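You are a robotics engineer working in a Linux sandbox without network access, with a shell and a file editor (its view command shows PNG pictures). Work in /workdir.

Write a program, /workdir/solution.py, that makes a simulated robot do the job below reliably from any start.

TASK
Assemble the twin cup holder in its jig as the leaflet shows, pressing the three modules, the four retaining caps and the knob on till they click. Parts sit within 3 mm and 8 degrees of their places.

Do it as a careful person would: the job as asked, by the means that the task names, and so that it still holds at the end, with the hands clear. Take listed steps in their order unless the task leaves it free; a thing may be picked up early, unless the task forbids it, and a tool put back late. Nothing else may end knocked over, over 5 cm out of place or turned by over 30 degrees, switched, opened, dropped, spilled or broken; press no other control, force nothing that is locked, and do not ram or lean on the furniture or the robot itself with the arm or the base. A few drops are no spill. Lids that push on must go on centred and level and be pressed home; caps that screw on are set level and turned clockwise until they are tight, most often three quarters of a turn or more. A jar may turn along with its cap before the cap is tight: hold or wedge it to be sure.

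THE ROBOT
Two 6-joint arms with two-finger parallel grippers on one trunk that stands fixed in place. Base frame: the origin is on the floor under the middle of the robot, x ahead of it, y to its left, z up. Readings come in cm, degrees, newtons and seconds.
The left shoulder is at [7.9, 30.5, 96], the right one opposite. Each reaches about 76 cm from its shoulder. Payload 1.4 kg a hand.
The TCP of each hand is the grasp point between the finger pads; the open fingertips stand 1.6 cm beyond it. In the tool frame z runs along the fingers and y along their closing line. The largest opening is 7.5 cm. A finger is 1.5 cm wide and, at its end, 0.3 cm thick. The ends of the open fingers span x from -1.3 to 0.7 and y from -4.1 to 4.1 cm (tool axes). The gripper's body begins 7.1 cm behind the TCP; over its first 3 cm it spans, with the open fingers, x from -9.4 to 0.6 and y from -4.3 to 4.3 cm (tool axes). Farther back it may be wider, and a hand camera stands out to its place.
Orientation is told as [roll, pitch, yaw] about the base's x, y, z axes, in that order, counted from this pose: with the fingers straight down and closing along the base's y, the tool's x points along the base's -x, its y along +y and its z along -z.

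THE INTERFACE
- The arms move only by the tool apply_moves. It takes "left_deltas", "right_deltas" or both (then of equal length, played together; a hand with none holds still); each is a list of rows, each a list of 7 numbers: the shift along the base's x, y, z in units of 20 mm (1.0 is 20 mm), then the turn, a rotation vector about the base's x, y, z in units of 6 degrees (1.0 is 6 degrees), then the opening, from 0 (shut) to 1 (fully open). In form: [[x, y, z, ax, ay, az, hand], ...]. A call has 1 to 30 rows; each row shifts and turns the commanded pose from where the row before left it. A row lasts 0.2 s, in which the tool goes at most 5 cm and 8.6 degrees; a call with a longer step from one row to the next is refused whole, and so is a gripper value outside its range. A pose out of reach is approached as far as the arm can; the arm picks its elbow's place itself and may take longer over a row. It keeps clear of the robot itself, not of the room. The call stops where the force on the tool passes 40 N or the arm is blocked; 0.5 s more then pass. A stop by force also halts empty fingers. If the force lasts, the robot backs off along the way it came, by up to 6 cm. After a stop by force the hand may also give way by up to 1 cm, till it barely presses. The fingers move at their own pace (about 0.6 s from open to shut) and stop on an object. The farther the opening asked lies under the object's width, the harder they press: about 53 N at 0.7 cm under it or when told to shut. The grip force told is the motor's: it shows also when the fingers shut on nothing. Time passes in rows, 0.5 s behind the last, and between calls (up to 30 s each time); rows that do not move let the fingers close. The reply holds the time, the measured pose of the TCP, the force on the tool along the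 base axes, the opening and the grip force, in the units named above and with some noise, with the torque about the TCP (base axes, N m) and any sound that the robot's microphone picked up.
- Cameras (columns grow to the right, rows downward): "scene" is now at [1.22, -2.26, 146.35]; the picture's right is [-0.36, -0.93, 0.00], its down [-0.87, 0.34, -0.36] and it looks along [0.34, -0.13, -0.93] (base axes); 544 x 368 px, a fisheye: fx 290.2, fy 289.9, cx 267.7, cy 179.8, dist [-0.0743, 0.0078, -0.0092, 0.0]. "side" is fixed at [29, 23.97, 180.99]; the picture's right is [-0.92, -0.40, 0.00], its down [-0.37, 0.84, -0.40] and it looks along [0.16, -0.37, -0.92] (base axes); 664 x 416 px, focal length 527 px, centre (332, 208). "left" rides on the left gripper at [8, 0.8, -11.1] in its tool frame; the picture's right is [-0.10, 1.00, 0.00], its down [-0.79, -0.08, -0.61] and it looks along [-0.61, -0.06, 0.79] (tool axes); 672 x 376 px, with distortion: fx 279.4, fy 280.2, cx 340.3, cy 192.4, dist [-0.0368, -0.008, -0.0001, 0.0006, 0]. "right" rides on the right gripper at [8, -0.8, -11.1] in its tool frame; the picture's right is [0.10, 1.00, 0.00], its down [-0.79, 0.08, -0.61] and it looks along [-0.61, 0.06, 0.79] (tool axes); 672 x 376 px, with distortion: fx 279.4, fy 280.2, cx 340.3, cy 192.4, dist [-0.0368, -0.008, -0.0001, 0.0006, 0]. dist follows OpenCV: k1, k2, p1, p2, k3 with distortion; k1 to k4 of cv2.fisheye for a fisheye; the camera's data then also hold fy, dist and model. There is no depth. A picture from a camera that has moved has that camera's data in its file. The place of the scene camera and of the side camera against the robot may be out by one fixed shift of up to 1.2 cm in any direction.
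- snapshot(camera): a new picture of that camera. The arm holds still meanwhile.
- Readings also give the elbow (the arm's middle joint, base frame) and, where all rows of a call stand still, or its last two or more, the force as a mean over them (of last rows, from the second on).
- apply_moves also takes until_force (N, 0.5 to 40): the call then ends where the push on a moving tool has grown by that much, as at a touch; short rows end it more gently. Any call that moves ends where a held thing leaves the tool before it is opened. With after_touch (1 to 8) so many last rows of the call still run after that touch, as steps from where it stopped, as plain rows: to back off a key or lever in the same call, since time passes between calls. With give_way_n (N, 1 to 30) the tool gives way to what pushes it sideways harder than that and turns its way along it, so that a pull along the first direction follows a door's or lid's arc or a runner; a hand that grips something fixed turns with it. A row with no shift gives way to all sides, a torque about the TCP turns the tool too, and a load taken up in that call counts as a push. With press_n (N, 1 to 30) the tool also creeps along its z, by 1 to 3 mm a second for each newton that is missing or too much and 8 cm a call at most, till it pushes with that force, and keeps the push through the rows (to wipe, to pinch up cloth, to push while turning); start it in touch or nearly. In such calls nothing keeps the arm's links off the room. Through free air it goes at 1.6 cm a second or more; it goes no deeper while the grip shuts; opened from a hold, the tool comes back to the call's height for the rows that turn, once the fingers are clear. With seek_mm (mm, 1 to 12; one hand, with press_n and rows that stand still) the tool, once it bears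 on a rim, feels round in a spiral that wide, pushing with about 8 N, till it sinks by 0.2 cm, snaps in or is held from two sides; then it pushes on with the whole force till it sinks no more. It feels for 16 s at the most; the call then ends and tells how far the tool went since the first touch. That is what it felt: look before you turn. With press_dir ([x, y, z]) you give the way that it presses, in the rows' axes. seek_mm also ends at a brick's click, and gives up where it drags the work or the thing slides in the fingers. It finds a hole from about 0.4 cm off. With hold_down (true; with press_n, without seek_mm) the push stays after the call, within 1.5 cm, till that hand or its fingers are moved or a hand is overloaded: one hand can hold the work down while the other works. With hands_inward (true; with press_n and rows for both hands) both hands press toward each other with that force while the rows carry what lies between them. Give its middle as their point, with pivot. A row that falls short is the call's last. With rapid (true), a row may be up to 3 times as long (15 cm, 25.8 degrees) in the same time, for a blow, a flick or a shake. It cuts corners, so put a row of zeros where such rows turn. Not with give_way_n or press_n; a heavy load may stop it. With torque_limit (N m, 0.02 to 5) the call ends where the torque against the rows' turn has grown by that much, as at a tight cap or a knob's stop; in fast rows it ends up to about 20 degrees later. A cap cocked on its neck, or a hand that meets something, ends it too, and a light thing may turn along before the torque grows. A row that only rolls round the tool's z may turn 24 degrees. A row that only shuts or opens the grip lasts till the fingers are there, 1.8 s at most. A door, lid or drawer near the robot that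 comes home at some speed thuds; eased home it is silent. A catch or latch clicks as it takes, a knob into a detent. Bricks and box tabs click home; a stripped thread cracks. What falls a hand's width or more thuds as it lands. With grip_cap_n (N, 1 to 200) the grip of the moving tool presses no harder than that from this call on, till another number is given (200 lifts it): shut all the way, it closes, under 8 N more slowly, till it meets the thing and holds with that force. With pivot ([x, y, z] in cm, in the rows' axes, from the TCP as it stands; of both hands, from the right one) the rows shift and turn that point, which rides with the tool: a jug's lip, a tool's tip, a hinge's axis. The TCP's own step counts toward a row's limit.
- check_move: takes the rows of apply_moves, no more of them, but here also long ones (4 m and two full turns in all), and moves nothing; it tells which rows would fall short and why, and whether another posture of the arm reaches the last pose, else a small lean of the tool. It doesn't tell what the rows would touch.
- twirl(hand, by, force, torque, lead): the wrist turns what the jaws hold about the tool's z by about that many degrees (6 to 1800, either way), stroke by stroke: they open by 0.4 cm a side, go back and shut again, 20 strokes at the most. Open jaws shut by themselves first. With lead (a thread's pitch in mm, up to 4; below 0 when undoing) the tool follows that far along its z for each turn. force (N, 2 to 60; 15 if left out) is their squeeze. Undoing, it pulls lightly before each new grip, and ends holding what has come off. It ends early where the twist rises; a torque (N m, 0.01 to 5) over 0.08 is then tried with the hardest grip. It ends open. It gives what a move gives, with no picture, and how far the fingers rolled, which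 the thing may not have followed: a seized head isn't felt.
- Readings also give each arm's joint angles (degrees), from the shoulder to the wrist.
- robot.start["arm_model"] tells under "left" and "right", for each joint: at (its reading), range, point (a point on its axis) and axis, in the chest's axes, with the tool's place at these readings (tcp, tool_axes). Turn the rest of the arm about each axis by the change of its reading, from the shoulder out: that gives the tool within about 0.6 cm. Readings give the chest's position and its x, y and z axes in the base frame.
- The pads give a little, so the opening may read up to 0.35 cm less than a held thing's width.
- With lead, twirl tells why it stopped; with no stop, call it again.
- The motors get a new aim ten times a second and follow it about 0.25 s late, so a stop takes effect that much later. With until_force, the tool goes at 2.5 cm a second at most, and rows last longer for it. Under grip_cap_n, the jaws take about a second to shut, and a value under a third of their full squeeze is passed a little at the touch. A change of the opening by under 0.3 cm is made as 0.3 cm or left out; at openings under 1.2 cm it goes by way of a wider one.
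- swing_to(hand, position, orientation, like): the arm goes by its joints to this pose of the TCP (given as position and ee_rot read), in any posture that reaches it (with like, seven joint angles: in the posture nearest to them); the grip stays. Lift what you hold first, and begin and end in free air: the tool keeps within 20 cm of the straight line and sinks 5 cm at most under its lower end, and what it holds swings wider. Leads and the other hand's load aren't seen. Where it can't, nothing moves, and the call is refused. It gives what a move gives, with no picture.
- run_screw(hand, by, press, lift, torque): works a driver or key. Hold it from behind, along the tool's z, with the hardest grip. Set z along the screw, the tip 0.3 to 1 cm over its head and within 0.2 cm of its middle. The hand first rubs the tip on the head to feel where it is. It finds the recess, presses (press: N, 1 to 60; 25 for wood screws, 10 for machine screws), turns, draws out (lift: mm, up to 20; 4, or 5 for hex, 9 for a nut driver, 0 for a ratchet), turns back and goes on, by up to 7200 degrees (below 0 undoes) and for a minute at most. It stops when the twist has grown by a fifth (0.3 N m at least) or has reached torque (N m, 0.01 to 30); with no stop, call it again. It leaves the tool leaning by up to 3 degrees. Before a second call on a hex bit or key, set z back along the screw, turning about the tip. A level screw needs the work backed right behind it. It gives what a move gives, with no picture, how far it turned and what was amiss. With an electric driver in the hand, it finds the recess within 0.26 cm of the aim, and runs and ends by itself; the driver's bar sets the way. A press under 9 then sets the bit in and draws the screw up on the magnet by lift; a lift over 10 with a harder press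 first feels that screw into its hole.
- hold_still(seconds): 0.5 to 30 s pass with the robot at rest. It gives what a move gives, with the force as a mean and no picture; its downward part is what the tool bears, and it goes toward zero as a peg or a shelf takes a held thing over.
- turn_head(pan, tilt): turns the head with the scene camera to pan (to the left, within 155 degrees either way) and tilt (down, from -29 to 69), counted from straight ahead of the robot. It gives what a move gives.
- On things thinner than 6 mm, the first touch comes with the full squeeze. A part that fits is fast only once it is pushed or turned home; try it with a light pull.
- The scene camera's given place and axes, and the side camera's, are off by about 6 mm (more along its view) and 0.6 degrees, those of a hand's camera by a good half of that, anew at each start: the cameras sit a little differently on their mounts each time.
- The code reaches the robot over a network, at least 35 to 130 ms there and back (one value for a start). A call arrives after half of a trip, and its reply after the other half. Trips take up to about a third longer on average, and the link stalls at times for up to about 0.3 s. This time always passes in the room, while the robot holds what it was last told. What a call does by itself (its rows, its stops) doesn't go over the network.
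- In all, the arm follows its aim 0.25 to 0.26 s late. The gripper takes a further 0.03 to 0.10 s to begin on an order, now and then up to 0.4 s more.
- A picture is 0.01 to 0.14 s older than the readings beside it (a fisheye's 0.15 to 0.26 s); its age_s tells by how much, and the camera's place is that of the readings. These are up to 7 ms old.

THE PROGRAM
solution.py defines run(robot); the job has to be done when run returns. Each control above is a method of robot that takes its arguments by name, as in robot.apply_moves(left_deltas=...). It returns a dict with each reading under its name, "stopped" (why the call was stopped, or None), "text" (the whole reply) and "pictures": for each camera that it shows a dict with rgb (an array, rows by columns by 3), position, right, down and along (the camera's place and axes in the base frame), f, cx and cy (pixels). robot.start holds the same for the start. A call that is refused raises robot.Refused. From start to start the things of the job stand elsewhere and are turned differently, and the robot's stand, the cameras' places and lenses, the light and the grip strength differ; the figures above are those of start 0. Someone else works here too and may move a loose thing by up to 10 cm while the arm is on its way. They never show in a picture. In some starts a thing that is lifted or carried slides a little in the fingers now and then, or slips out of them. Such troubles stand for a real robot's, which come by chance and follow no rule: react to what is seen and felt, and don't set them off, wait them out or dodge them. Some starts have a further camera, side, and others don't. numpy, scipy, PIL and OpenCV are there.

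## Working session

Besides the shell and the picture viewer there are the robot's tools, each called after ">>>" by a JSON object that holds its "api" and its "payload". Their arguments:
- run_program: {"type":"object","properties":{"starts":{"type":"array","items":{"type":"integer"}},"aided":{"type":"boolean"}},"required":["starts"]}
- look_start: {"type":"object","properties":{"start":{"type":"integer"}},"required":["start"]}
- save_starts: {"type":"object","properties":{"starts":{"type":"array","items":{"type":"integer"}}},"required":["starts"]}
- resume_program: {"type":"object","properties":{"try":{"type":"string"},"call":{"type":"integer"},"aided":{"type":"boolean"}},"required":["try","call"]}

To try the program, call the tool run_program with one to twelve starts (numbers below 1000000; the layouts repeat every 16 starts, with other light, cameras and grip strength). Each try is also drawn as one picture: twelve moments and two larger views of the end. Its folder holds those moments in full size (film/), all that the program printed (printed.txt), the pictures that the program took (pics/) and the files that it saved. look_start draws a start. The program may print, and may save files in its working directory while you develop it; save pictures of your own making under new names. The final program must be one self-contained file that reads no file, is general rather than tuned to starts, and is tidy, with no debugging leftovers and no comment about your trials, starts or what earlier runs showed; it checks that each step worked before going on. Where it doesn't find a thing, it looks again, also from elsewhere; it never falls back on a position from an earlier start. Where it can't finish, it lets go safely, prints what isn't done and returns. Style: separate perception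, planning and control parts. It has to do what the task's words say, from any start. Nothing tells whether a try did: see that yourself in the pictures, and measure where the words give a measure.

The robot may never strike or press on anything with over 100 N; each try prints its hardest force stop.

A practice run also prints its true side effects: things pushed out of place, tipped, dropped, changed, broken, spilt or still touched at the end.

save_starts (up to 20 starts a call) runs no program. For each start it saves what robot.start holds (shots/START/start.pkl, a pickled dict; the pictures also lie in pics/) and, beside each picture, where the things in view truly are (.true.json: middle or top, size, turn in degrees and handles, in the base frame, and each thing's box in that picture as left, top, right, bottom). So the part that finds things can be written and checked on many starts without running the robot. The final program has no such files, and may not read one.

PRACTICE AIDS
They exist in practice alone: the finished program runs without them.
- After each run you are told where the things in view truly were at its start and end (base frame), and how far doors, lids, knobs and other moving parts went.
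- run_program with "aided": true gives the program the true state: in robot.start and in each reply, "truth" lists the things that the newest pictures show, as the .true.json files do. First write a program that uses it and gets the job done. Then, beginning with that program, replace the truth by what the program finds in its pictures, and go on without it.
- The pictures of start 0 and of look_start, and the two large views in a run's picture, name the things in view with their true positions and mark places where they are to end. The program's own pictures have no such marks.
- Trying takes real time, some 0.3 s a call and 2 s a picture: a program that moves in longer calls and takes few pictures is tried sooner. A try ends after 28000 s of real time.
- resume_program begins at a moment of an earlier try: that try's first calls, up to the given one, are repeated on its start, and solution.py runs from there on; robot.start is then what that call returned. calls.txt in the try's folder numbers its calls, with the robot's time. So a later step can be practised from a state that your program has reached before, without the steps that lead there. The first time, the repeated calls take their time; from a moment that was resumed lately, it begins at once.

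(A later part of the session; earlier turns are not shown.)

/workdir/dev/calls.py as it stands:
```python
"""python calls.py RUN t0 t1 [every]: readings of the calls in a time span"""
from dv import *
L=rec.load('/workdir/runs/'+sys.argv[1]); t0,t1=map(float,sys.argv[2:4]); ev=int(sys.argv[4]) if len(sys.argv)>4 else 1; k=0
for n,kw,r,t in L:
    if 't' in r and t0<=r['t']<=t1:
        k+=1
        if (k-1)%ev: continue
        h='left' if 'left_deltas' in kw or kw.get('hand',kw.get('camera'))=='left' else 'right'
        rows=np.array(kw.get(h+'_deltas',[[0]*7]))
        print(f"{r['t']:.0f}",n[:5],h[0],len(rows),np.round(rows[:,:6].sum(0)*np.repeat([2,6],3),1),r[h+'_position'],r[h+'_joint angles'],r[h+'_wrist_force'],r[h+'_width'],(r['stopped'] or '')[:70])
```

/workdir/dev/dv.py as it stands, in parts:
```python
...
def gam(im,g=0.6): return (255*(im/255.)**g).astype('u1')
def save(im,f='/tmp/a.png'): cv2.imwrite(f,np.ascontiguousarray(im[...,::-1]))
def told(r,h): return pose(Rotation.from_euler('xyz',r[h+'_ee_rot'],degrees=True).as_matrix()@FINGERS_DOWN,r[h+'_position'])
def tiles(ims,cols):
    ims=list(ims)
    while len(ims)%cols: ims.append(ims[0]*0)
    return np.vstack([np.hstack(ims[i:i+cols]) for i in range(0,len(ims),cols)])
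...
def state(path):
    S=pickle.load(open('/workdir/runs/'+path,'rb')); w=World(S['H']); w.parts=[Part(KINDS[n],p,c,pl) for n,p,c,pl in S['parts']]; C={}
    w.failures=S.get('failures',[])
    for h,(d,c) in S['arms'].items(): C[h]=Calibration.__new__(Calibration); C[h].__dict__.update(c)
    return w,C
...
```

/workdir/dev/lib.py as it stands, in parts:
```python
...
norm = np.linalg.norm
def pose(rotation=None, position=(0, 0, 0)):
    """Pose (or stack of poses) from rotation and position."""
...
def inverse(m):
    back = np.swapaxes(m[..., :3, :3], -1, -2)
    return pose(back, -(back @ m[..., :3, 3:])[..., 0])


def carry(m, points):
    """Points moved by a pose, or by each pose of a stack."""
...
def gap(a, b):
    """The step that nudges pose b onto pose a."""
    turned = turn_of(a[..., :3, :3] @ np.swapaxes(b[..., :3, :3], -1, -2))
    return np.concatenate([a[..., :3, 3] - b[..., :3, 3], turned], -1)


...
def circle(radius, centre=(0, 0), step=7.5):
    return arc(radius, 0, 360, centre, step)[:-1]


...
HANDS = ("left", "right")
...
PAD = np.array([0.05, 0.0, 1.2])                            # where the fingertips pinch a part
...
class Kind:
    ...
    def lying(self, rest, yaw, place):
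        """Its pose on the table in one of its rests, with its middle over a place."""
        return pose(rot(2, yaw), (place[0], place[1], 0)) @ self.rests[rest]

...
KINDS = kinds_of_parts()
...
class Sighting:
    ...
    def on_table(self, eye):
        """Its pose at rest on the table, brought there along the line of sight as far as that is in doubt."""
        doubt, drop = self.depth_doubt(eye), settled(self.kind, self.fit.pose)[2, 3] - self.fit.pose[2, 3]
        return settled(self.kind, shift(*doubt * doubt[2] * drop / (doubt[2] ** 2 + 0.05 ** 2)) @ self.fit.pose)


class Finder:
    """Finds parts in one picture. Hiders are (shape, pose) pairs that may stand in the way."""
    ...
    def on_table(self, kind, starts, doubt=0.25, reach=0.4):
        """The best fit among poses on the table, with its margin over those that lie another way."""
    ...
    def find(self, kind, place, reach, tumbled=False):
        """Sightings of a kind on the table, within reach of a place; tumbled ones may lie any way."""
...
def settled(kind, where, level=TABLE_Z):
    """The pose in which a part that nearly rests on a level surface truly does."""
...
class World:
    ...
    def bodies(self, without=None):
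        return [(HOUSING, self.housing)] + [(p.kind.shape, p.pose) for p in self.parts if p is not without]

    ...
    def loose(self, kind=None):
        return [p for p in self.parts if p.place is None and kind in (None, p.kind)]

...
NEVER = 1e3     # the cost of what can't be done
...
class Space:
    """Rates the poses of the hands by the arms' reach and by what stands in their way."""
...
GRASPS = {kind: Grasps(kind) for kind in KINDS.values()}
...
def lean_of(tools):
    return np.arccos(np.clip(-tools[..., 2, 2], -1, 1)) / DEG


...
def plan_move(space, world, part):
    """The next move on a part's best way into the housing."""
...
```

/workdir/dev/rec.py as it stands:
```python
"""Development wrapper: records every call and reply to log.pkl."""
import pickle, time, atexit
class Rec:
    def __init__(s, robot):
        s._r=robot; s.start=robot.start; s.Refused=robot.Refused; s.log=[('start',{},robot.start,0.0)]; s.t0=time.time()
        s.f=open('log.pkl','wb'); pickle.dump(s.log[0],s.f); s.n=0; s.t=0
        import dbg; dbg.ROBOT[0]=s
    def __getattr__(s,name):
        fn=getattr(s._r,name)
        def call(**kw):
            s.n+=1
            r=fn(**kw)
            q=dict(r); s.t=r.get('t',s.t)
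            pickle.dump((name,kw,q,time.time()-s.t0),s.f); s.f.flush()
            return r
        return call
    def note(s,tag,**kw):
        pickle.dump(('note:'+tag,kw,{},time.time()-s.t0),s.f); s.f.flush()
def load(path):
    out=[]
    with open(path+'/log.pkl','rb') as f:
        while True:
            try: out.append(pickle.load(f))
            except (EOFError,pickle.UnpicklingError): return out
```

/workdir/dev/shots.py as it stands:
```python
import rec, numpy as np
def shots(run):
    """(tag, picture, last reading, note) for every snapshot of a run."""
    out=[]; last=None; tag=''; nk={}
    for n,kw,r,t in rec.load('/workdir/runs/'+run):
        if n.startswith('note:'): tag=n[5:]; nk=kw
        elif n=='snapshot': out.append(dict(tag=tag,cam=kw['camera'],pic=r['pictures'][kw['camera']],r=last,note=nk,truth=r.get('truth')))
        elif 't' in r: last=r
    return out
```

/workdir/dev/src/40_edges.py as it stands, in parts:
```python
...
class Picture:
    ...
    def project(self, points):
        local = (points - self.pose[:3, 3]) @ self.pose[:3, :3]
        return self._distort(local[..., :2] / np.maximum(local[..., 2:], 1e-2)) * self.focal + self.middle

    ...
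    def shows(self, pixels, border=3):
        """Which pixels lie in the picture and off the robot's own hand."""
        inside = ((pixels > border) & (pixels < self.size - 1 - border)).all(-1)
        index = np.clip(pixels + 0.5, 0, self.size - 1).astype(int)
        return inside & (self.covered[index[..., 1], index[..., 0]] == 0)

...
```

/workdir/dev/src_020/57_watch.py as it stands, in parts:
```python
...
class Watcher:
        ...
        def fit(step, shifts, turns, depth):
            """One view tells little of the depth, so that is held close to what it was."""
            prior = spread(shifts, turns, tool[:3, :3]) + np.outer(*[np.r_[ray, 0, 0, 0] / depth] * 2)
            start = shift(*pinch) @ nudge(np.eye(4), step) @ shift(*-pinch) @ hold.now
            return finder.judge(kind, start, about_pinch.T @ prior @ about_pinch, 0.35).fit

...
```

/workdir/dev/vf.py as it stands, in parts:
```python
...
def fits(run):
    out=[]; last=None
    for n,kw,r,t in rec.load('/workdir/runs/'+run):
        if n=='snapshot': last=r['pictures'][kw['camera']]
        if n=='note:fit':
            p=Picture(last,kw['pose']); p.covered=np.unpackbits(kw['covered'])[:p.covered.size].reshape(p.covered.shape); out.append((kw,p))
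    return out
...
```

```bash
cd /workdir/runs; tail -120 022_start47/out.txt | grep -v "trim\|anchor" | cut -c1-150 | uniq | tail -75
```

```text
1234 ATTEMPT cap 0 level True
1236  press 10 2.18 [-2.6, -.8, 10.6] 0 [-.03 4.01 3.07 -1.07 3.96 -.00]
1237  press 18 2.13 [.3, -1.1, 19.4] 0 [.07 6.68 4.36 -.27 7.69 .19]
1239  press 24 .33 [2.8, -2.5, 19.6] 0 [1.08 6.89 4.76 5.59 10.47 -.31]
1240   HALT stopped in row 4 (right hand): the arm was blocked (hand on something outside); the commanded pose is now the measured one [.44 11.25 6.96
1245   placed #276 .02 .05 22 [-.00 .00 .42 -.00 -.00 .00]
1250   placed #278 .10 .16 62 [-.00 .01 .51 -.21 .09 .00]
1253   placed #280 .13 .13 63 [-.01 .01 .34 .05 -.16 .00]
1257   placed #282 .10 .16 63 [-.01 -.01 .64 .08 -.06 -.00]
1257 SETBACK Setback('a cap is not where it should be')
1261   cand cap .79 .48 [19.06 -1.99 -5.44] True
1261   cand cap .68 .18 [10.72 9.59 -5.52] False
1261   cand cap .44 .01 [12.03 6.93 -5.42] False
1261   cand cap .27 .09 [4.24 13.40 -5.26] False
1261 plan cap right  lean 165 15 cost 1001.24 place 1 .00 pad [.00 .00 .75]
1261 SETBACK Setback('a cap lies out of reach')
1261 plan cap right  lean 165 15 cost 1001.24 place 1 .00 pad [.00 .00 .75]
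1261 SETBACK Setback('a cap lies out of reach')
1261 plan cap right  lean 15 15 cost 1.89 place 1 .00 pad [.00 .00 .75]
1273   locate cap #284  .92 1.00 .30 [-.11 -.24 -.21 -.21 .01 .00]
1277  at [.10 -.01 .17 .04 .05 -.34]
1278  grip 1.49 1.60
1280   held #285 .84 25 [.02 .02 .02 .01 -.01 .00]
1287   held #287 .81 27 [-.00 .01 .00 -.01 -.02 -.00]
1289   held #289 1.00 25 [-.00 .00 .00 -.00 -.00 -.00]
1295   held #291 .92 25 [-.01 -.00 -.01 -.00 -.00 -.00]
1295   resting -.02 -.96
1299   held #293 1.00 25 [.00 -.00 .00 -.00 -.00 -.00]
1307  hover [.01 .05 .45]
1310  touch [-.01 -.13 -.17]
1314  stir [-.05 -.08 -.60]
1315  sunk [.04 -.05 -.86]
1316   held #295 1.00 25 [-.01 .00 -.01 -.00 -.00 -.00]
1316  seen [-.03 .01 -.76]
1316 ATTEMPT cap 0 level True
1317   TEXT heard snap
1317  press 10 1.67 [.1, -.8, 12.1] 1 [.00 4.60 1.69 1.12 -4.39 -.18]
1322 DONE cap
1322 STATE 826 cpu 82.33 MB 330
1322 plan cap right  lean 150 30 cost 1007.15 place 0 .00 pad [.00 .00 .75]
1322 SETBACK Setback('a cap lies out of reach')
1322 plan cap right  lean 150 30 cost 1007.15 place 0 .00 pad [.00 .00 .75]
1322 SETBACK Setback('a cap lies out of reach')
1322 plan cap right  lean 150 30 cost 1007.15 place 0 .00 pad [.00 .00 .75]
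1322 SETBACK Setback('a cap lies out of reach')
1322 plan cap right  lean 150 30 cost 1007.15 place 0 .00 pad [.00 .00 .75]
1322 SETBACK Setback('a cap lies out of reach')
1322 plan cap right  lean 150 30 cost 1007.15 place 0 .00 pad [.00 .00 .75]
1322 SETBACK Setback('a cap lies out of reach')
1322 plan cap right  lean 150 30 cost 1007.15 place 0 .00 pad [.00 .00 .75]
1322 SETBACK Setback('a cap lies out of reach')
1322 plan cap right  lean 150 30 cost 1007.15 place 0 .00 pad [.00 .00 .75]
1322 SETBACK Setback('a cap lies out of reach')
1322 plan cap right  lean 150 30 cost 1007.15 place 0 .00 pad [.00 .00 .75]
1322 SETBACK Setback('a cap lies out of reach')
1322 plan cap right  lean 150 30 cost 1007.15 place 0 .00 pad [.00 .00 .75]
1322 SETBACK Setback('a cap lies out of reach')
1322 plan cap right  lean 150 30 cost 1007.15 place 0 .00 pad [.00 .00 .75]
1322 SETBACK Setback('a cap lies out of reach')
1322 plan cap right  lean 150 30 cost 1007.15 place 0 .00 pad [.00 .00 .75]
1322 SETBACK Setback('a cap lies out of reach')
1322 plan cap right  lean 150 30 cost 1007.15 place 0 .00 pad [.00 .00 .75]
1322 SETBACK Setback('a cap lies out of reach')
1322 plan cap right  lean 150 30 cost 1007.15 place 0 .00 pad [.00 .00 .75]
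1322 SETBACK Setback('a cap lies out of reach')
1322 plan cap right  lean 150 30 cost 1007.15 place 0 .00 pad [.00 .00 .75]
1322 SETBACK Setback('a cap lies out of reach')
1322 CRASH Traceback (most recent call last):
  File "solution.py", line 3086, in run
    else: job.fit_one(KINDS[name]); log('DONE',name)
          ~~~~~~~~~~~^^^^^^^^^^^^^
  File "solution.py", line 3012, in fit_one
    raise Impasse(f"a {kind.name} does not get into the housing ({trouble})")
<run_path>.Impasse: a cap does not get into the housing (a cap lies out of reach)
```

```bash
cd /workdir/runs; for d in 020_* 022_*; do awk -v d=$d '/ plan (cap|knob)/{k=$3} k&&/ hover /{s=""} k&&/ (hover|touch|stir|sunk|seen|resunk) /{s=s " " $2 substr($0,index($0,"["))} k&&/ press /{s=s " P" $3 ":" $4 (($8=="1")?"!":"")} k&&/HALT/{s=s " HALT"} k&&/ATTEMPT/&&/False/{s=""} k&&/DONE|SETBACK/{if(s)print substr(d,1,3) substr(d,10), k, s; s=""}' $d/out.txt; done | sed 's/hover\[[^]]*\]//; s/\[-\?\.[0-9]* -\?\.[0-9]* /[/g' | cut -c1-150
```

```text
02017 cap   touch[-.18] stir[-.22] stir[-.82] seen[-.69] P10:1.73!
02017 cap   touch[-.38] sunk[-.70] seen[-.68] P10:1.82!
02017 cap   touch[-.23] stir[-.85] seen[-.75] P10:1.59!
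02017 cap   touch[-.26] stir[-.74] seen[-.65] P10:1.70!
02017 knob   touch[-.05] stir[-.06] stir[-.70] seen[-.70] P10:1.76 P18:1.65!
02018 cap   touch[-.59] sunk[-.83] seen[-.77] P10:1.75!
02018 cap   touch[-.39] sunk[-.91] seen[-.87]
02018 cap   touch[-.18] stir[-.79] seen[-.58] P10:1.63!
02018 cap   touch[-.75] seen[-.61] P10:1.76!
02018 knob   touch[-.71] seen[-.67] P10:1.84 P18:1.76!
02019 cap   touch[-.67] sunk[-.99] seen[-.94]
02019 cap   touch[-.18] stir[-.78] seen[-.71] P10:1.72!
02019 cap   touch[-.47] sunk[-.76] seen[-.65] P10:1.83!
02019 cap   touch[-.25] stir[-.28] stir[-.86] seen[-.72] P10:1.55!
02019 knob   touch[-.17] stir[-.81] seen[-.68] P10:1.76 P18:1.68!
02020 cap   touch[-.66] sunk[-.73] seen[-.61] P10:1.86!
02020 cap   touch[-.18] stir[-.58] sunk[-.83] seen[-.71] P10:1.82 P18:1.69!
02020 cap   touch[-.17] stir[-.20] stir[-.75] seen[-.71] P10:1.66!
02020 cap   touch[-.13] stir[-.13] stir[-.60] sunk[-.77] seen[-.70] P10:1.65!
02020 knob   touch[-.55] sunk[-.78] seen[-.74] P10:1.71 P18:1.56!
02022 cap   touch[-.64] sunk[-.85] seen[-.82] P10:1.73!
02022 cap   touch[-.78] seen[-.69] P10:1.76!
02022 cap   touch[-.56] sunk[-.82] seen[-.76] P10:1.68!
02022 cap   touch[-.69] sunk[-.39] seen[-.65] P10:1.71!
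02022 knob   touch[-.68] seen[-.63] P10:1.82 P18:1.75!
02025 cap   touch[-.34] sunk[-1.03] seen[-.97]
02025 cap   touch[-.54] sunk[-1.02] seen[-.89]
02025 cap   touch[-.61] sunk[-1.00] seen[-.85]
02025 cap   touch[-.37] sunk[-.86] seen[-.61] P10:1.69!
02025 knob   touch[-.29] stir[-.82] seen[-.66] P10:1.58 P18:1.35!
02232 cap   touch[-.70] sunk[-1.01] seen[-.90]
02232 cap   touch[-.41] sunk[-.98] seen[-.84] P10:1.57!
02232 cap   touch[-.42] sunk[-.83] seen[-.76] P10:1.63!
02232 cap  HALT
02232 cap   touch[-.28] stir[-.31] sunk[-.33] seen[-.44] P10:1.56!
02232 knob   touch[-.48] sunk[-.75] seen[-.66] P10:1.78 P18:1.55!
02237 cap   touch[-.56] sunk[-.98] seen[-.88]
02237 cap   touch[-.36] sunk[-.98] seen[-.94] P10:1.49!
02237 cap   touch[-.58] sunk[-.83] seen[-.82] P10:1.55!
02237 cap   touch[-.65] sunk[-.93] seen[-.64] P10:1.60!
02237 knob   touch[-.73] seen[-.40] P10:1.68 P18:1.57!
02239 cap   touch[-.21] stir[-.23] stir[-.28] seen[-.31] P10:1.55!
02239 cap   touch[-.17] stir[-.73] seen[-.66] P10:1.61!
02239 cap   touch[-.34] sunk[-.97] seen[-.87] P10:1.54!
02239 cap   touch[-.26] stir[-.76] seen[-.72] P10:1.52!
02239 knob   touch[-.17] stir[-.73] seen[-.66] P10:1.69 P18:1.57!
02240 cap   touch[-.20] stir[-.23] stir[-.73] seen[-.68] P10:1.59!
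02240 cap   touch[-.25] stir[-.66] sunk[-.85] seen[-.81] P10:1.67!
02240 cap   touch[-.35] sunk[-.97] seen[-.87] P10:1.62 P18:1.45!
02240 cap   touch[-.25] stir[-.77] seen[-.78] P10:1.43!
02240 knob   touch[-.56] sunk[-.72] seen[-.66] P10:1.84 P18:1.63!
02242 cap   touch[-.22] stir[-.78] seen[-.75] P10:1.46!
02242 cap   touch[-.44] sunk[-.84] seen[-.76] P10:1.68!
02242 cap   touch[-.45] sunk[-.80] seen[-.75] P10:1.63!
02242 cap   touch[-.64] sunk[-.96] seen[-.83] P10:1.53!
02242 knob   touch[-.20] stir[-.76] seen[-.67] P10:1.71 P18:1.57!
02243 cap   touch[-.12] stir[-.19] stir[-.64] sunk[-.87] seen[-.96]
02243 cap   touch[-.16] stir[-.13] stir[-.72] seen[-.78] P10:1.62!
02243 cap   touch[-.26] stir[-.89] seen[-.76] P10:1.64!
02243 cap   touch[-.24] stir[-.36] sunk[-.45] seen[-.32] P10:2.09 P18:1.80 HALT
02243 knob   touch[-.42] sunk[-.78] seen[-.69] P10:1.76 P18:1.60!
02244 cap   touch[-.70] seen[-.71] P10:1.64!
02244 cap   touch[-.18] stir[-.83] seen[-.64] P10:1.73!
02244 cap   touch[.14] stir[-.56] sunk[-.49] seen[-.41]
02244 cap   touch[-.57] sunk[-.84] seen[-.82] P10:1.47!
02244 knob   touch[-.21] stir[-.80] seen[-.73] P10:1.71 P18:1.52!
02245 cap   touch[-.70] seen[-.62] P10:1.66 P18:1.56!
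02245 cap   touch[-.38] sunk[-.96] seen[-.90] P10:1.53!
02245 cap   touch[-.28] stir[-.33] sunk[-1.01] seen[-.87] P10:1.57 P18:1.39!
02245 cap   touch[-.43] sunk[-1.09] seen[-.88]
02245 knob   touch[-.44] sunk[-.76] seen[-.64] P10:1.85 P18:1.65!
02246 cap   touch[-.55] sunk[-.96] seen[-.97]
02246 cap   touch[-.21] stir[-.76] seen[-.74] P10:1.60!
02246 cap   touch[-.22] stir[-.75] seen[-.72] P10:1.54!
02246 cap   touch[-.10] stir[-.43] sunk[-.74] seen[-.72] P10:1.53!
02246 knob   touch[-.16] stir[-.75] seen[-.67] P10:1.64!
02247 cap   touch[-.67] sunk[-.87] seen[-.84] P10:1.73!
02247 cap   touch[-.51] sunk[-.87] seen[-.79] P10:1.76 P18:1.78!
02247 cap   touch[-.31] sunk[-.46] seen[-.33] P10:2.18 P18:2.13 P24:.33 HALT
02247 cap   touch[-.17] stir[-.60] sunk[-.86] seen[-.76] P10:1.67!
```

View /workdir/runs/022_start47/film.png

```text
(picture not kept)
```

```bash
cd /workdir/dev; python - <<'E'
from dv import *
w,C=state('022_start47/state_826.pkl')
p=[p for p in w.loose() if p.kind.name=='cap'][0]
print(p.pose, carry(inverse(w.housing),p.middle))
def chain(w,p):
    txt=''
    for n in range(6):
        m=plan_move(Space(w,C,p),w,p)
        txt+=f' {"D"*(m.drag is not None)}{m.hand[0].upper()}{lean_of(p.pose@m.grasp):.0f}>{lean_of(m.goal@m.grasp):.0f}[{m.cost:.0f}] pad{carry(m.grasp,PAD)[2]:.2f} up{m.goal[2,2]:.2f}'
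        if m.cost>=NEVER or m.place is not None: break
        p.pose=settled(p.kind,m.goal)
    print(txt)
start=p.pose
chain(w,p)
for K in (KINDS['cap'],KINDS['knob']):
  for rest in (1,2):
    p.kind=K; p.pose=K.lying(rest,30,(45,-35)); print(K.name,rest,end=''); chain(w,p)
  print((GRASPS[K].costs<NEVER).mean())
E
```

```text
[[  1.     0.04   0.    58.52]
 [  0.04  -1.    -0.   -24.15]
 [ -0.    -0.    -1.    75.2 ]
 [  0.     0.     0.     1.  ]] [10.72  9.59 -5.4 ]
 R150>30[1007] pad0.75 up1.00
cap 1 R0>0[1000] pad0.75 up-1.00
cap 2 R0>0[25] pad0.75 up0.00 R50>40[19] pad0.75 up1.00
1.0
knob 1 R0>0[1000] pad0.85 up-1.00
knob 2 R0>0[18] pad0.85 up0.00 R50>30[13] pad1.20 up0.98 R15>15[3] pad0.85 up1.00
1.0
```

```bash
cd /workdir/runs; f(){ echo "=== $1"; awk -v a=$2 -v b=$3 '$1>=a&&$1<=b' 022_start$1/out.txt | grep -v "trim\|anchor" | cut -c1-160; }; f 32 1425 1600; f 40 1100 1215
```

```text
=== 32
1425   held #301 1.00 26 [-.01 -.01 -.01 -.00 -.04 -.00]
1427   held #303 1.00 25 [.00 -.00 .00 -.00 -.00 -.00]
1436   held #305 1.00 26 [-.00 .00 -.00 -.00 -.01 -.00]
1436   resting -.06 -.93
1441   held #307 1.00 26 [.01 -.00 .00 .00 -.00 .00]
1444  hover [-.05 .13 .25]
1445  touch [-.07 -.00 -.42]
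1446  sunk [-.04 .06 -.83]
1447   held #309 1.00 26 [.00 .00 .00 -.00 -.01 -.00]
1447  seen [-.12 .06 -.76]
1447 ATTEMPT cap 0 level True
1449   TEXT heard snap
1449  press 10 1.63 [-1.1, -.3, 11.4] 1 [-.18 3.76 2.24 1.05 -4.00 .45]
1454 DONE cap
1454 STATE 897 cpu 71.92 MB 339
1454 plan cap right  lean 30 30 cost 11.38 place 0 .00 pad [.00 .00 .75]
1461   locate cap #310  .09 1.00 .30 [1.48 -1.04 -.00 .04 .02 -.00]
1461 SETBACK Setback('a cap is not where it should be')
1464   HALT stopped in row 11 (right hand): the force on the tool passed its limit at 40 N (the readings are from after the stop); the commanded pose is now the
1467   cand cap .63 .18 [28.99 12.89 -5.53] False
1467   cand cap .60 .08 [22.49 23.76 -5.20] False
1467   cand cap .48 .01 [22.47 25.87 -5.22] False
1467   cand cap .46 .05 [24.68 24.25 -5.24] False
1467 plan cap right  lean 30 30 cost 9.40 place 0 .00 pad [.00 .00 .75]
1472   locate cap #312  .37 .13 .18 [-2.22 -3.60 .12 -.07 -.07 .00]
1472 SETBACK Setback('a cap is not where it should be')
1477   cand cap .54 .07 [18.09 22.46 -5.25] False
1477   cand cap .54 .04 [28.77 12.74 -5.36] False
1477   cand cap .39 .07 [33.97 3.65 -5.24] False
1480   cand cap .57 .43 [29.72 16.18 -5.40] False
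1480   cand cap .55 .24 [21.27 25.73 -5.52] False
1480   cand cap .54 .07 [18.09 22.46 -5.25] False
1480   cand cap .41 .04 [28.77 12.74 -5.36] False
1480   cand cap .34 .07 [33.97 3.65 -5.24] False
1484   cand cap .90 .47 [29.83 16.03 -5.40] False
1484   cand cap .49 .24 [21.27 25.73 -5.52] False
1484   cand cap .44 .04 [28.77 12.74 -5.36] False
1484   cand cap .42 .07 [18.09 22.46 -5.25] False
1484   cand cap .34 .07 [33.97 3.65 -5.24] False
1484 plan cap right  lean 40 40 cost 15.57 place None .00 pad [.00 .00 .75]
1491   locate cap #313  .09 1.00 .30 [.05 -.81 -.01 .00 -.04 .00]
1491 SETBACK Setback('a cap is not where it should be')
1496   cand cap .52 .02 [28.70 13.15 -5.68] False
1496   cand cap .48 .11 [19.27 24.78 -5.29] False
1496   cand cap .44 .13 [21.39 22.09 -5.26] False
1496   cand cap .44 .05 [19.48 27.24 -5.28] False
1499   cand cap .68 .26 [23.43 25.54 -5.32] False
1499   cand cap .59 .20 [29.50 16.24 -5.47] False
1499   cand cap .58 .07 [25.20 27.76 -5.15] False
1499   cand cap .55 .16 [22.73 28.40 -5.41] False
1499   cand cap .48 .11 [19.27 24.78 -5.29] False
1499   cand cap .44 .13 [21.39 22.09 -5.26] False
1499   cand cap .44 .05 [19.48 27.24 -5.28] False
1499   cand cap .40 .02 [28.70 13.15 -5.68] False
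1499 plan cap right  lean 50 50 cost 14.78 place None .00 pad [.00 .00 .75]
1503   locate cap #315  .37 .01 .26 [9.27 2.84 -.40 -.07 -.07 .00]
1503 SETBACK Setback('a cap is not where it should be')
1506   cand cap .52 .06 [15.14 25.77 -5.38] False
1506   cand cap .45 .03 [19.42 25.46 -5.30] False
1506   cand cap .45 .02 [13.35 26.71 -5.25] False
1506   cand cap .39 .05 [23.28 22.30 -5.25] False
1509   cand cap .63 .45 [29.73 15.92 -5.27] False
1509   cand cap .52 .06 [15.14 25.77 -5.38] False
1509   cand cap .46 .03 [19.42 25.46 -5.30] False
1509   cand cap .45 .02 [13.35 26.71 -5.25] False
1509   cand cap .39 .01 [23.60 27.32 -5.45] False
1509   cand cap .32 .05 [23.28 22.30 -5.25] False
1509 plan cap right  lean 50 50 cost 12.44 place None .00 pad [.00 .00 .75]
1514   locate cap #316  .68 1.00 .30 [-.05 .26 .22 -.23 -.32 -.00]
1518  at [.30 -.02 -.08 .03 -.45 .07]
1520  grip 1.44 1.60
1521   slipped .67 .61
1521   held #317 .67 36 [-.05 .00 -.03 -.00 .02 .00]
1531  set [.02 -.17 .16 -.18 -.22 .06]
1534 plan cap right  lean 20 20 cost 3.44 place 0 .00 pad [.00 .00 .75]
1536   locate cap #318  .76 1.00 .30 [.08 -.27 .03 -.09 -.15 -.00]
1541  at [.16 .10 -.04 .22 -.21 .06]
1542  grip 1.48 1.60
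1544   held #319 .84 32 [-.02 .00 -.02 -.00 -.01 .00]
1549   held #321 .91 33 [-.00 -.00 -.00 -.01 -.02 .00]
1551   held #323 .85 33 [.00 .00 -.00 .00 -.00 -.00]
1557   held #325 .76 33 [-.00 .00 -.00 .00 -.00 -.00]
1557   resting -.10 -.64
1561   held #327 .82 33 [.00 .00 .00 -.00 -.00 .00]
1564  hover [.01 .08 .46]
1565  touch [.07 -.07 -.16]
1569  stir [.11 .02 -.20]
1573  stir [-.01 .02 -.20]
1574   held #329 .79 33 [.00 .00 -.00 .00 -.00 -.00]
1574  seen [.10 .05 -.14]
1574 ATTEMPT cap 0 level False
1576   held #331 .91 33 [.00 .00 -.00 -.00 -.00 .00]
1578  hover [-.09 -.01 .43]
1580  touch [-.01 -.15 -.28]
1584  stir [-.09 -.14 -.31]
1585  sunk [.05 -.03 -.33]
1586   held #333 .85 33 [.00 .00 -.00 .00 -.00 -.00]
1586  seen [-.07 .10 -.44]
1586 ATTEMPT cap 1 level True
1588   TEXT heard snap
1588  press 10 1.56 [.5, .9, 9.7] 1 [-.30 3.98 2.62 3.50 -.32 .27]
1593 DONE cap
1593 STATE 974 cpu 83.24 MB 339
1593 plan knob right  lean 10 10 cost 2.98 place 0 .00 pad [.00 .00 .85]
1598   locate knob #335 A .83 1.00 .30 [.49 .39 .08 .53 -.03 .00]
=== 40
1103  hover [-1.00 -1.00] [-.28 -.44 .25]
1105  touch [-.17 -.28 -.29]
1106  bias 2.30 [.19 .11 -.44]
1108  right [-.04 -.12 -.42]
1108  sunk [-.02 -.05 -.46]
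1109   held #250 .92 334 [-.01 -.01 -.03 .43 -.12 -.12]
1109  seen [-.01 -.05 -.38]
1109 ATTEMPT ring 0 tilt True
1112   placed #252 .88 .90 398 [-.03 .03 -.05 .53 -.07 .00]
1112 DONE ring
1112 STATE 714 cpu 67.08 MB 358
1112 plan bezel right  lean 21 21 cost 13.55 place 0 .00 pad [5.70 -4.87 .77]
1118   locate bezel #254 A .73 1.52 1.00 [.40 .19 .07 .23 -1.02 -.89]
1123  at [.25 .14 .17 .25 -.52 .16]
1124  grip 2.03 2.15
1126   held #255 .72 598 [.05 -.09 -.05 1.42 -.15 .11]
1130   slipped .35 .76
1130   held #257 .76 601 [.23 .11 .20 -2.37 3.58 1.20]
1133   held #259 .75 601 [.00 -.00 .01 .00 .04 .02]
1141  hover [.05 .08 .18]
1144  touch [.03 .00 -.06]
1148  stir [.03 .02 -.02]
1152  stir [.10 .02 -.04]
1152   slipped .38 .61
1152   held #261 .61 633 [.19 .29 .26 -10.10 2.77 5.19]
1152  seen [.08 -.26 -.42]
1152 ATTEMPT bezel 0 level True
1155   HALT stopped in row 7 (right hand): the held thing left the tool; the commanded pose is now the measured one [-.60 -7.05 19.46 -18.94 1.02 1.66]
1159 SETBACK Halted('stopped in row 7 (right hand): the held thing left the tool; the commanded pose is now the measured one')
1193   cand bezel .75 1.00 [-.00 -.12 1.25] False
1193   cand bezel .24 1.00 [11.50 -.12 1.21] True
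1193   cand bezel .20 1.00 [5.73 -5.76 1.16] True
```

```bash
cd /workdir/dev; grep -n "cand cap" ../runs/022_start32/out.txt | head -8; grep "HALT" ../runs/022_start32/out.txt; python calls.py 022_start32 1453 1468 | cut -c1-220; python vf.py 022_start32:310,312,313,315,316 14 1 400; cat film.py t10.py | head -30
```

```text
60:68   cand cap .90 1.00 [21.27 -11.13 -5.58] False
61:68   cand cap .88 1.00 [21.68 -14.88 -5.58] False
62:68   cand cap .88 1.00 [29.81 15.84 -5.48] False
63:68   cand cap .83 1.00 [17.77 6.76 -5.56] False
64:68   cand cap .56 1.00 [.03 27.37 -5.39] False
65:68   cand cap .50 1.00 [2.45 28.17 -5.39] False
66:68   cand cap .49 1.00 [5.37 28.39 -5.43] False
67:68   cand cap .47 1.00 [-25.42 -.68 -5.38] True
1464   HALT stopped in row 11 (right hand): the force on the tool passed its limit at 40 N (the readings are from after the stop); the commanded pose is now the measured one [-.90 -11.63 22.30 -18.18 1.16 1.78]
1454 apply r 7 [ 0.4 -0.2  5.9  0.5 -1.2 -0.5] [46.33, -7.08, 87.52] [20.6, 39.3, 0.0, 78.3, 57.3, 79.7, 97.3] [0.4, 1.2, -1.3] 2.27 
1461 apply r 28 [ 19.  -41.2  -8.9 -19.9 -38.4  54.3] [65.7, -47.78, 81.26] [-16.3, 71.5, 0.0, 34.3, 39.6, 92.0, 4.0] [-9.2, 2.8, 0.8] 2.77 
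1464 apply r 15 [-9.8  2.4  6.9  4.3 13.4  3.9] [55.59, -45.46, 87.24] [-17.2, 63.7, 0.0, 31.0, 71.7, 91.1, 1.9] [6.9, -2.3, -0.4] 7.49 stopped in row 11 (right hand): the force on the tool passed its limit
1465 swing r 1 [0 0 0 0 0 0] [56.29, -45.84, 87.4] [-17.3, 64.4, 0.0, 29.4, 71.0, 91.1, 1.9] [3.2, -1.0, 0.9] 7.49 
1467 apply r 9 [-3.9  0.4  4.3 -1.6 -6.8  1.1] [51.68, -45.02, 90.3] [-18.1, 41.1, 0.0, 65.9, 54.3, 90.3, 0.4] [6.7, -1.0, 0.5] 7.49 
"""film.py RUN i,j,.. x0 y0 x1 y1 (fractions) [size]"""
from dv import *
import glob
fs=sorted(glob.glob(f'/workdir/runs/{sys.argv[1]}/film/*')); x0,y0,x1,y1=map(float,sys.argv[3:7]); ims=[]
for i in map(int,sys.argv[2].split(',')):
    im=cv2.imread(fs[i])[...,::-1]; h,w=im.shape[:2]; c=np.ascontiguousarray(im[int(y0*h):int(y1*h),int(x0*w):int(x1*w)]); k=float(sys.argv[7] if len(sys.argv)>7 else 380)/c.shape[1]
    c=cv2.resize(c,None,fx=k,fy=k,interpolation=cv2.INTER_CUBIC); cv2.putText(c,fs[i].split('/')[-1],(3,14),0,.5,(255,0,0)); ims.append(c)
save(tiles(ims,min(3,len(ims))))
from vf import *
F=fits(sys.argv[1]); ims=[]; k=float(sys.argv[3]) if len(sys.argv)>3 else 1
for i in map(int,sys.argv[2].split(',')):
    kw,p=F[i]; im=cv2.resize(gam(p.rgb,.7),None,fx=k,fy=k,interpolation=cv2.INTER_CUBIC)
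    for n,w in kw['bodies']:
        for u in p.project(carry(w,shape(n).points[::2])): 
            if np.abs(u).max()<3000: cv2.circle(im,(int((u[0]+.5)*k*8-4),int((u[1]+.5)*k*8-4)),4,(255,0,255),-1,cv2.LINE_AA,3)
    cv2.putText(im,f'{i} {kw["what"]}',(3,14),0,.5,(255,255,0),1,cv2.LINE_AA); ims.append(im)
save(tiles(ims,2 if len(ims)>1 else 1))
```

View /tmp/a.png

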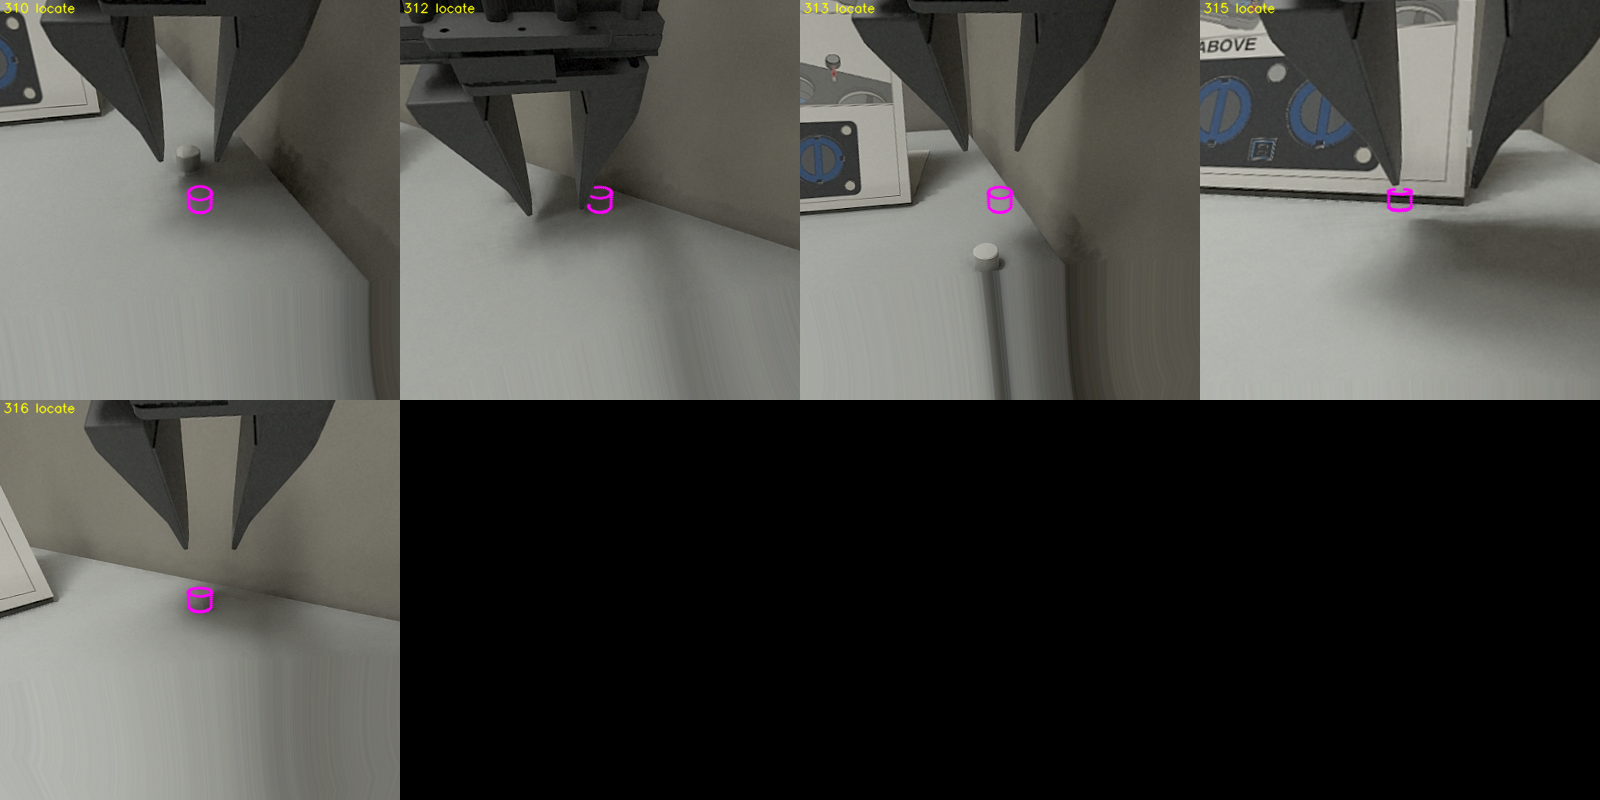

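```bash
cd /workdir/dev; python - <<'E'
from vf import *
F=fits('022_start32'); w,C=state('022_start32/state_897.pkl')
cap=[p for p in w.loose() if p.kind.name=='cap'][0]; print(cap.middle)
ims=[]
for i in (310,313,316):
    kw,p=F[i]; im=gam(p.rgb,.7).copy(); im[p.covered>0]=im[p.covered>0]*(.6,1,.6)
    u=p.project(cap.middle); print(i,u,p.pose[:3,3],norm(cap.middle-p.pose[:3,3]))
    cv2.circle(im,(int(u[0]),int(u[1])),14,(255,0,255),1); ims.append(im)
    f=Finder(p,w.bodies(cap)); K=cap.kind
    print([(round(s.score,2),round(s.fit.support,2),s.fit.count,s.middle) for s in [f.on_table(K,[cap.pose]),*f.find(K,cap.middle,3.0)]], f.shows(K,cap.middle,5.6))
save(tiles(ims,2))
E
```

```text
[ 66.1  -47.17  74.6 ]
310 [340.98  97.12] [ 53.42 -43.67  86.03] 17.422977760214344
[(np.float64(0.03), np.float64(0.03), 65, array([ 66.08, -47.02,  74.62]))] True
313 [346.91  94.51] [ 52.38 -44.33  83.42] 16.555950993007635
[(np.float64(0.0), np.float64(0.0), 70, array([ 66.19, -47.11,  74.61]))] True
316 [352.2   91.16] [ 58.2  -34.5   81.04] 16.251674304337698
[(np.float64(0.68), np.float64(0.68), 74, array([ 66.14, -46.83,  74.82])), (np.float64(0.68), np.float64(0.68), 74, array([ 66.15, -46.86,  74.8 ]))] True
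```

View /tmp/a.png

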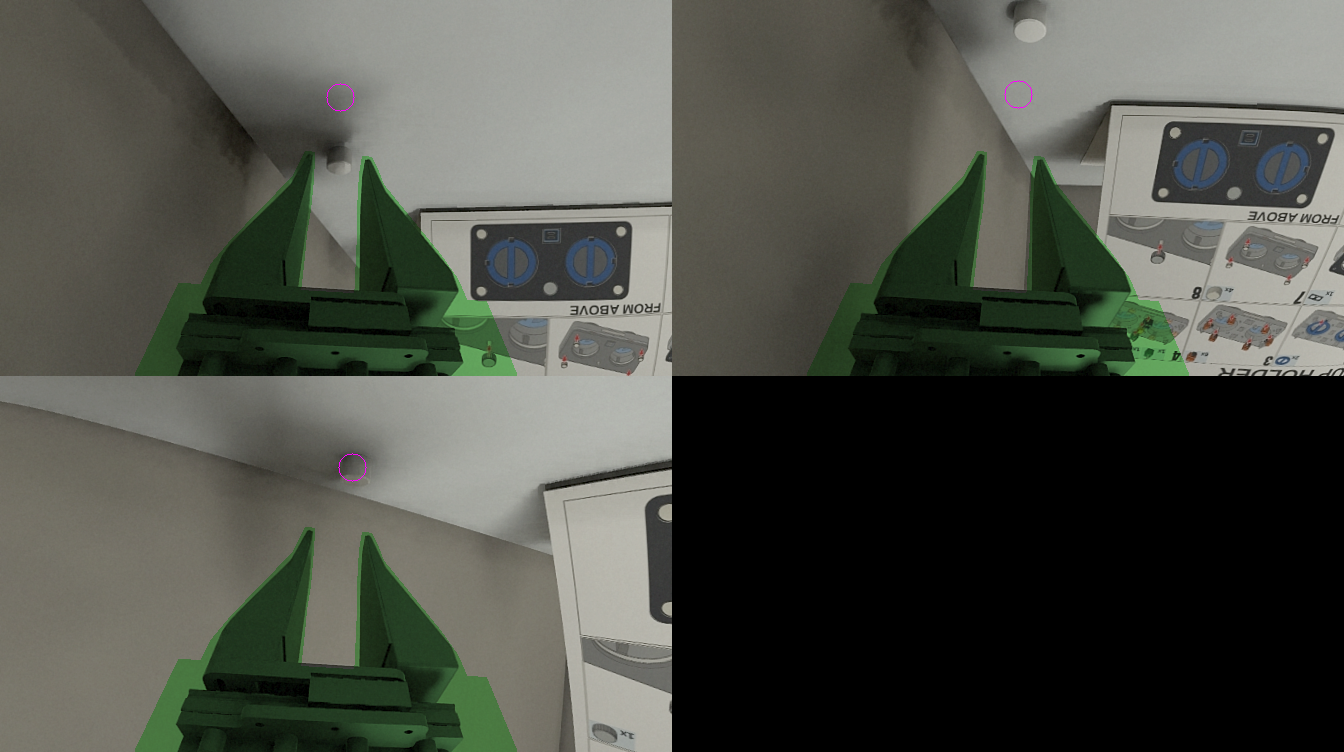

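```bash
cd /workdir/dev; python - <<'E'
from dv import *
import glob
first=True
for d in sorted(glob.glob('/workdir/runs/022_*')):
    L=rec.load(d); last={}; out=[]; E=[]
    for n,kw,r,_ in L:
        if n=='snapshot':
            if first: print([k for k in r],[k for k in r['pictures'][kw['camera']]]); first=False
            h=kw['camera']
            if h in last:
                p=r['pictures'][h]; cam=pose(np.array([p['right'],p['down'],p['along']]).T,p['position'])
                rel=inverse(told(last[h],h))@cam; E.append((last[h]['t'],h,rel,last[h][h+'_joint angles'][3]))
        elif 't' in r:
            for h in HANDS: last[h]=r
    for h in HANDS:
        R=[e for e in E if e[1]==h]; ref=R[1][2]
        G=np.array([gap(e[2],ref) for e in R]); G-=np.median(G,0)
        a=norm(G[:,3:],axis=1); s=norm(G[:,:3],axis=1)
        print(d[-7:],h,len(R),'p50/90/99',np.percentile(a,[50,90,99]),[(int(R[i][0]),round(a[i],1),round(s[i],1),R[i][3]) for i in np.flatnonzero((a>.6)|(s>.3))][:8])
E
```

```text
['stopped', 'text', 'taken', 'truth', 'pictures'] ['position', 'right', 'down', 'along', 'f', 'cx', 'cy', 'fy', 'dist', 'model', 'age_s', 'rgb']
start32 left 32 p50/90/99 [0.1  0.22 0.38] []
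start32 right 193 p50/90/99 [0.09 0.17 0.3 ] [(1460, np.float64(0.7), np.float64(0.3), 34.3)]
start37 left 44 p50/90/99 [0.05 0.13 0.19] []
start37 right 153 p50/90/99 [0.07 0.13 0.16] []
start39 left 39 p50/90/99 [0.07 0.11 0.16] []
start39 right 171 p50/90/99 [0.06 0.11 0.21] []
start40 left 28 p50/90/99 [0.05 0.1  0.13] []
start40 right 188 p50/90/99 [0.06 0.09 0.19] [(1433, np.float64(0.2), np.float64(0.3), 67.5)]
start42 left 19 p50/90/99 [0.09 0.17 0.18] []
start42 right 178 p50/90/99 [0.08 0.15 0.18] []
start43 left 24 p50/90/99 [0.11 0.26 0.3 ] []
start43 right 189 p50/90/99 [0.09 0.22 0.29] []
start44 left 38 p50/90/99 [0.07 0.11 0.15] []
start44 right 176 p50/90/99 [0.06 0.1  0.14] []
start45 left 30 p50/90/99 [0.06 0.12 0.17] []
start45 right 172 p50/90/99 [0.07 0.13 0.17] []
start46 left 46 p50/90/99 [0.07 0.14 0.2 ] []
start46 right 164 p50/90/99 [0.07 0.13 0.2 ] []
start47 left 34 p50/90/99 [0.07 0.12 0.14] []
start47 right 153 p50/90/99 [0.07 0.12 0.16] []
```

```bash
cd /workdir/dev; python - <<'E'
from dv import *
L=rec.load('/workdir/runs/022_start32'); t=0;k=-1
for n,kw,r,_ in L:
    if 't' in r: t=r['t']; last=r
    if n=='snapshot':
        p=r['pictures'][kw['camera']]; cam=pose(np.array([p['right'],p['down'],p['along']]).T,p['position'])
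    if n=='note:fit':
        k+=1
        if k>=308 and k<321: print(k,t,kw['what'],gap(kw['pose'],cam),last['right_joint angles'],p['age_s'],cam[:3,3],cam[:3,2])
E
cat src/50_calibration.py
```

```text
308 1447.3 anchor [ 0.34 -0.41 -0.06 -0.96  3.96  2.02] [20.8, 41.5, 0.0, 83.7, 49.2, 79.9, 97.4] 0.098 [43.1  -1.7  96.02] [ 0.23 -0.41 -0.88]
309 1447.3 held [ 0.26 -0.44  0.04 -0.73  3.62  2.17] [20.8, 41.5, 0.0, 83.7, 49.2, 79.9, 97.4] 0.098 [43.1  -1.7  96.02] [ 0.23 -0.41 -0.88]
310 1460.9 locate [0.01 0.39 0.01 0.94 5.24 2.88] [-16.3, 71.5, 0.0, 34.3, 39.6, 92.0, 4.0] 0.084 [ 53.41 -44.06  86.02] [ 0.92 -0.28 -0.29]
311 1467.1 anchor [0.28 0.22 0.48 1.43 4.31 2.83] [-18.1, 41.1, 0.0, 65.9, 54.3, 90.3, 0.4] 0.075 [ 40.76 -42.2   98.22] [ 0.81 -0.21 -0.55]
312 1472.0 locate [-0.13  0.09  0.38  1.2   5.17  2.64] [-14.3, 66.0, 0.0, 51.6, 35.0, 105.7, 29.2] 0.101 [ 52.55 -38.06  82.94] [ 0.68 -0.64 -0.36]
313 1490.6 locate [0.13 0.34 0.06 0.33 4.62 2.64] [-16.9, 59.3, 0.0, 63.2, 13.5, 90.1, 1.2] 0.073 [ 52.25 -44.67  83.36] [ 0.96 -0.24 -0.14]
314 1498.8 anchor [0.26 0.21 0.46 1.4  4.18 2.78] [-17.9, 41.1, 0.0, 65.3, 54.3, 90.6, 0.9] 0.096 [ 40.99 -42.04  98.36] [ 0.81 -0.22 -0.54]
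315 1503.0 locate [ 0.01 -0.18 -0.2  -0.41  4.68  2.03] [-10.7, 76.7, 0.0, 35.0, 16.7, 82.5, -4.9] 0.091 [ 60.13 -41.35  80.73] [ 1.    0.03 -0.  ]
316 1514.3 locate [-0.33  0.2  -0.11  0.71  6.04  2.26] [-8.1, 63.8, 0.0, 57.0, 21.1, 129.3, 44.1] 0.078 [ 58.53 -34.7   81.15] [ 0.49 -0.87  0.01]
317 1521.3 held [-0.32  0.51 -0.52  0.7   6.03  2.32] [-8.0, 64.4, 0.0, 57.1, 19.6, 129.7, 44.1] 0.087 [ 58.8  -34.72  80.66] [ 0.49 -0.87  0.02]
318 1536.4 locate [-0.08 -1.29  0.14 -2.84  3.84  2.84] [48.9, 40.6, 0.0, 88.9, 48.3, 110.9, 96.7] 0.102 [27.06  8.92 88.11] [ 0.65 -0.56 -0.52]
319 1544.3 held [-0.14 -1.29 -0.03 -2.98  4.19  2.7 ] [48.4, 41.1, 0.0, 89.2, 47.4, 111.0, 96.6] 0.098 [27.44  8.74 87.66] [ 0.65 -0.56 -0.52]
320 1548.7 anchor [ 0.27 -0.85  0.45 -1.93  3.69  2.75] [25.5, 51.5, 0.0, 51.5, 52.7, 89.5, -1.6] 0.1 [ 44.18 -12.94  95.87] [ 0.76  0.46 -0.47]
# ======================================================================================
# Perception: where the hand truly is
# ======================================================================================

class Calibration:
    """How one arm's true joints and camera differ from its readings, learned from known things in view.

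    The values are a shift of the arm's base, a step of the camera on its mount, and for each joint
    an offset, the play toward its last motion, the sag under load and the play toward that load.
    """

    USUAL = np.r_[np.zeros(15), -0.18, -0.07, -0.03, -0.02, -0.08, -0.05, 0, 0.09, 0, 0.35, 0.2, 0, 0, 0, 0, 0.02, 0.05, 0]
    DOUBT = np.r_[3, 3, 0.2, np.full(6, np.inf), 2, 1.5, 1.5, 4, 3, 3, np.full(6, 0.05),
                  0.01, 0.04, 0.1, 0.2, 0.2, 0.2, 0.01, 0.01, 0.01, 0.05, 0.05, 0.05]
    SCATTER = np.diag([0.04, 0.04, 0.04, 0.12, 0.12, 0.12]) ** 2

    def __init__(self, hand, mount):
        self.hand, self.mount = hand, mount.pose
        self.values, self.views = self.USUAL.copy(), []
        self.local = np.eye(4)      # a last correction, good near the posture of the latest view
        unsure = np.linalg.inv(mount.information + spread(0.3, 0.25)) + np.linalg.inv(spread(0.05, 0.1))
        self.prior = np.diag(self.DOUBT ** -2.0)
        self.prior[3:9, 3:9] = np.linalg.inv(unsure)

    def _traits(self, q, trend):
        load = weight_torques(self.hand, q)
        return np.stack([np.ones_like(load), trend + 0 * load, load, np.tanh(load / 0.05)], -2)

    def _tool(self, values, q, traits):
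        return shift(*values[:3]) @ forward(self.hand, q + (values[9:].reshape(4, 6) * traits).sum(-2))

    def tool(self, q, trend):
        """The tool's true pose at these readings, the joints having last moved with that trend."""
        return self.local @ self._tool(self.values, q, self._traits(q, trend))

    def camera(self):
        """The camera's true pose in the tool frame."""
        return nudge(self.mount, self.values[3:9])

    def rough_readings(self, tool):
        return backward(self.hand, shift(*-self.values[:3]) @ tool) - self.values[9:15]

    def rough_tools(self, q):
        return shift(*self.values[:3]) @ forward(self.hand, q + self.values[9:15])

    def readings(self, tool, trend=0.0):
        """The joint readings at which the tool truly has that pose, or comes nearest to it."""
        true = backward(self.hand, shift(*-self.values[:3]) @ inverse(self.local) @ tool, least_bend=10.0)
        return true - (self.values[9:].reshape(4, 6) * self._traits(true - self.values[9:15], trend)).sum(-2)

    def learn(self, q, trend, picture, fit, truth, unsure=0.0):
        """Takes in that a thing fitted in the picture truly has a pose (known but for the covariance unsure)."""
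        camera = truth @ inverse(fit.pose) @ picture.pose
        to_camera = lever(camera[:3, 3] - truth[:3, 3])
        variance = np.linalg.inv(fit.information + spread(50, 100)) + unsure
        weight = np.linalg.cholesky(np.linalg.inv(to_camera @ variance @ to_camera.T + self.SCATTER)).T
        self.views.append((q, self._traits(q, trend), camera, weight))
        self.views = self.views[:15] + self.views[15:][-60:]
        qs, traits, cameras, weights = (np.array(column) for column in zip(*self.views))

        def misfit(values):
            errors = gap(self._tool(values, qs, traits) @ nudge(self.mount, values[3:9]), cameras)
            return (weights @ errors[..., None])[..., 0]

        errors = misfit(self.values)
        slopes = np.stack([misfit(self.values + step) - errors for step in np.eye(len(self.values)) * 0.01], -1) * 100
        trust = np.ones(len(qs))
        for _ in range(4):
            weighted = (slopes * trust[:, None, None]).reshape(-1, len(self.values))
            step = -np.linalg.solve(weighted.T @ slopes.reshape(weighted.shape) + self.prior,
                                    weighted.T @ errors.ravel() + self.prior @ (self.values - self.USUAL))
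            trust = 1 / (1 + ((errors + slopes @ step) ** 2).sum(1) / 25)
        self.values, self.local = self.values + step, np.eye(4)
        seen = self.tool(q, trend) @ self.camera() @ inverse(camera) @ truth
        known = np.linalg.inv(variance)
        left = np.linalg.solve(known + spread(0.2, 0.2), known @ gap(seen, truth))
        self.local = truth @ inverse(nudge(truth, left))
```

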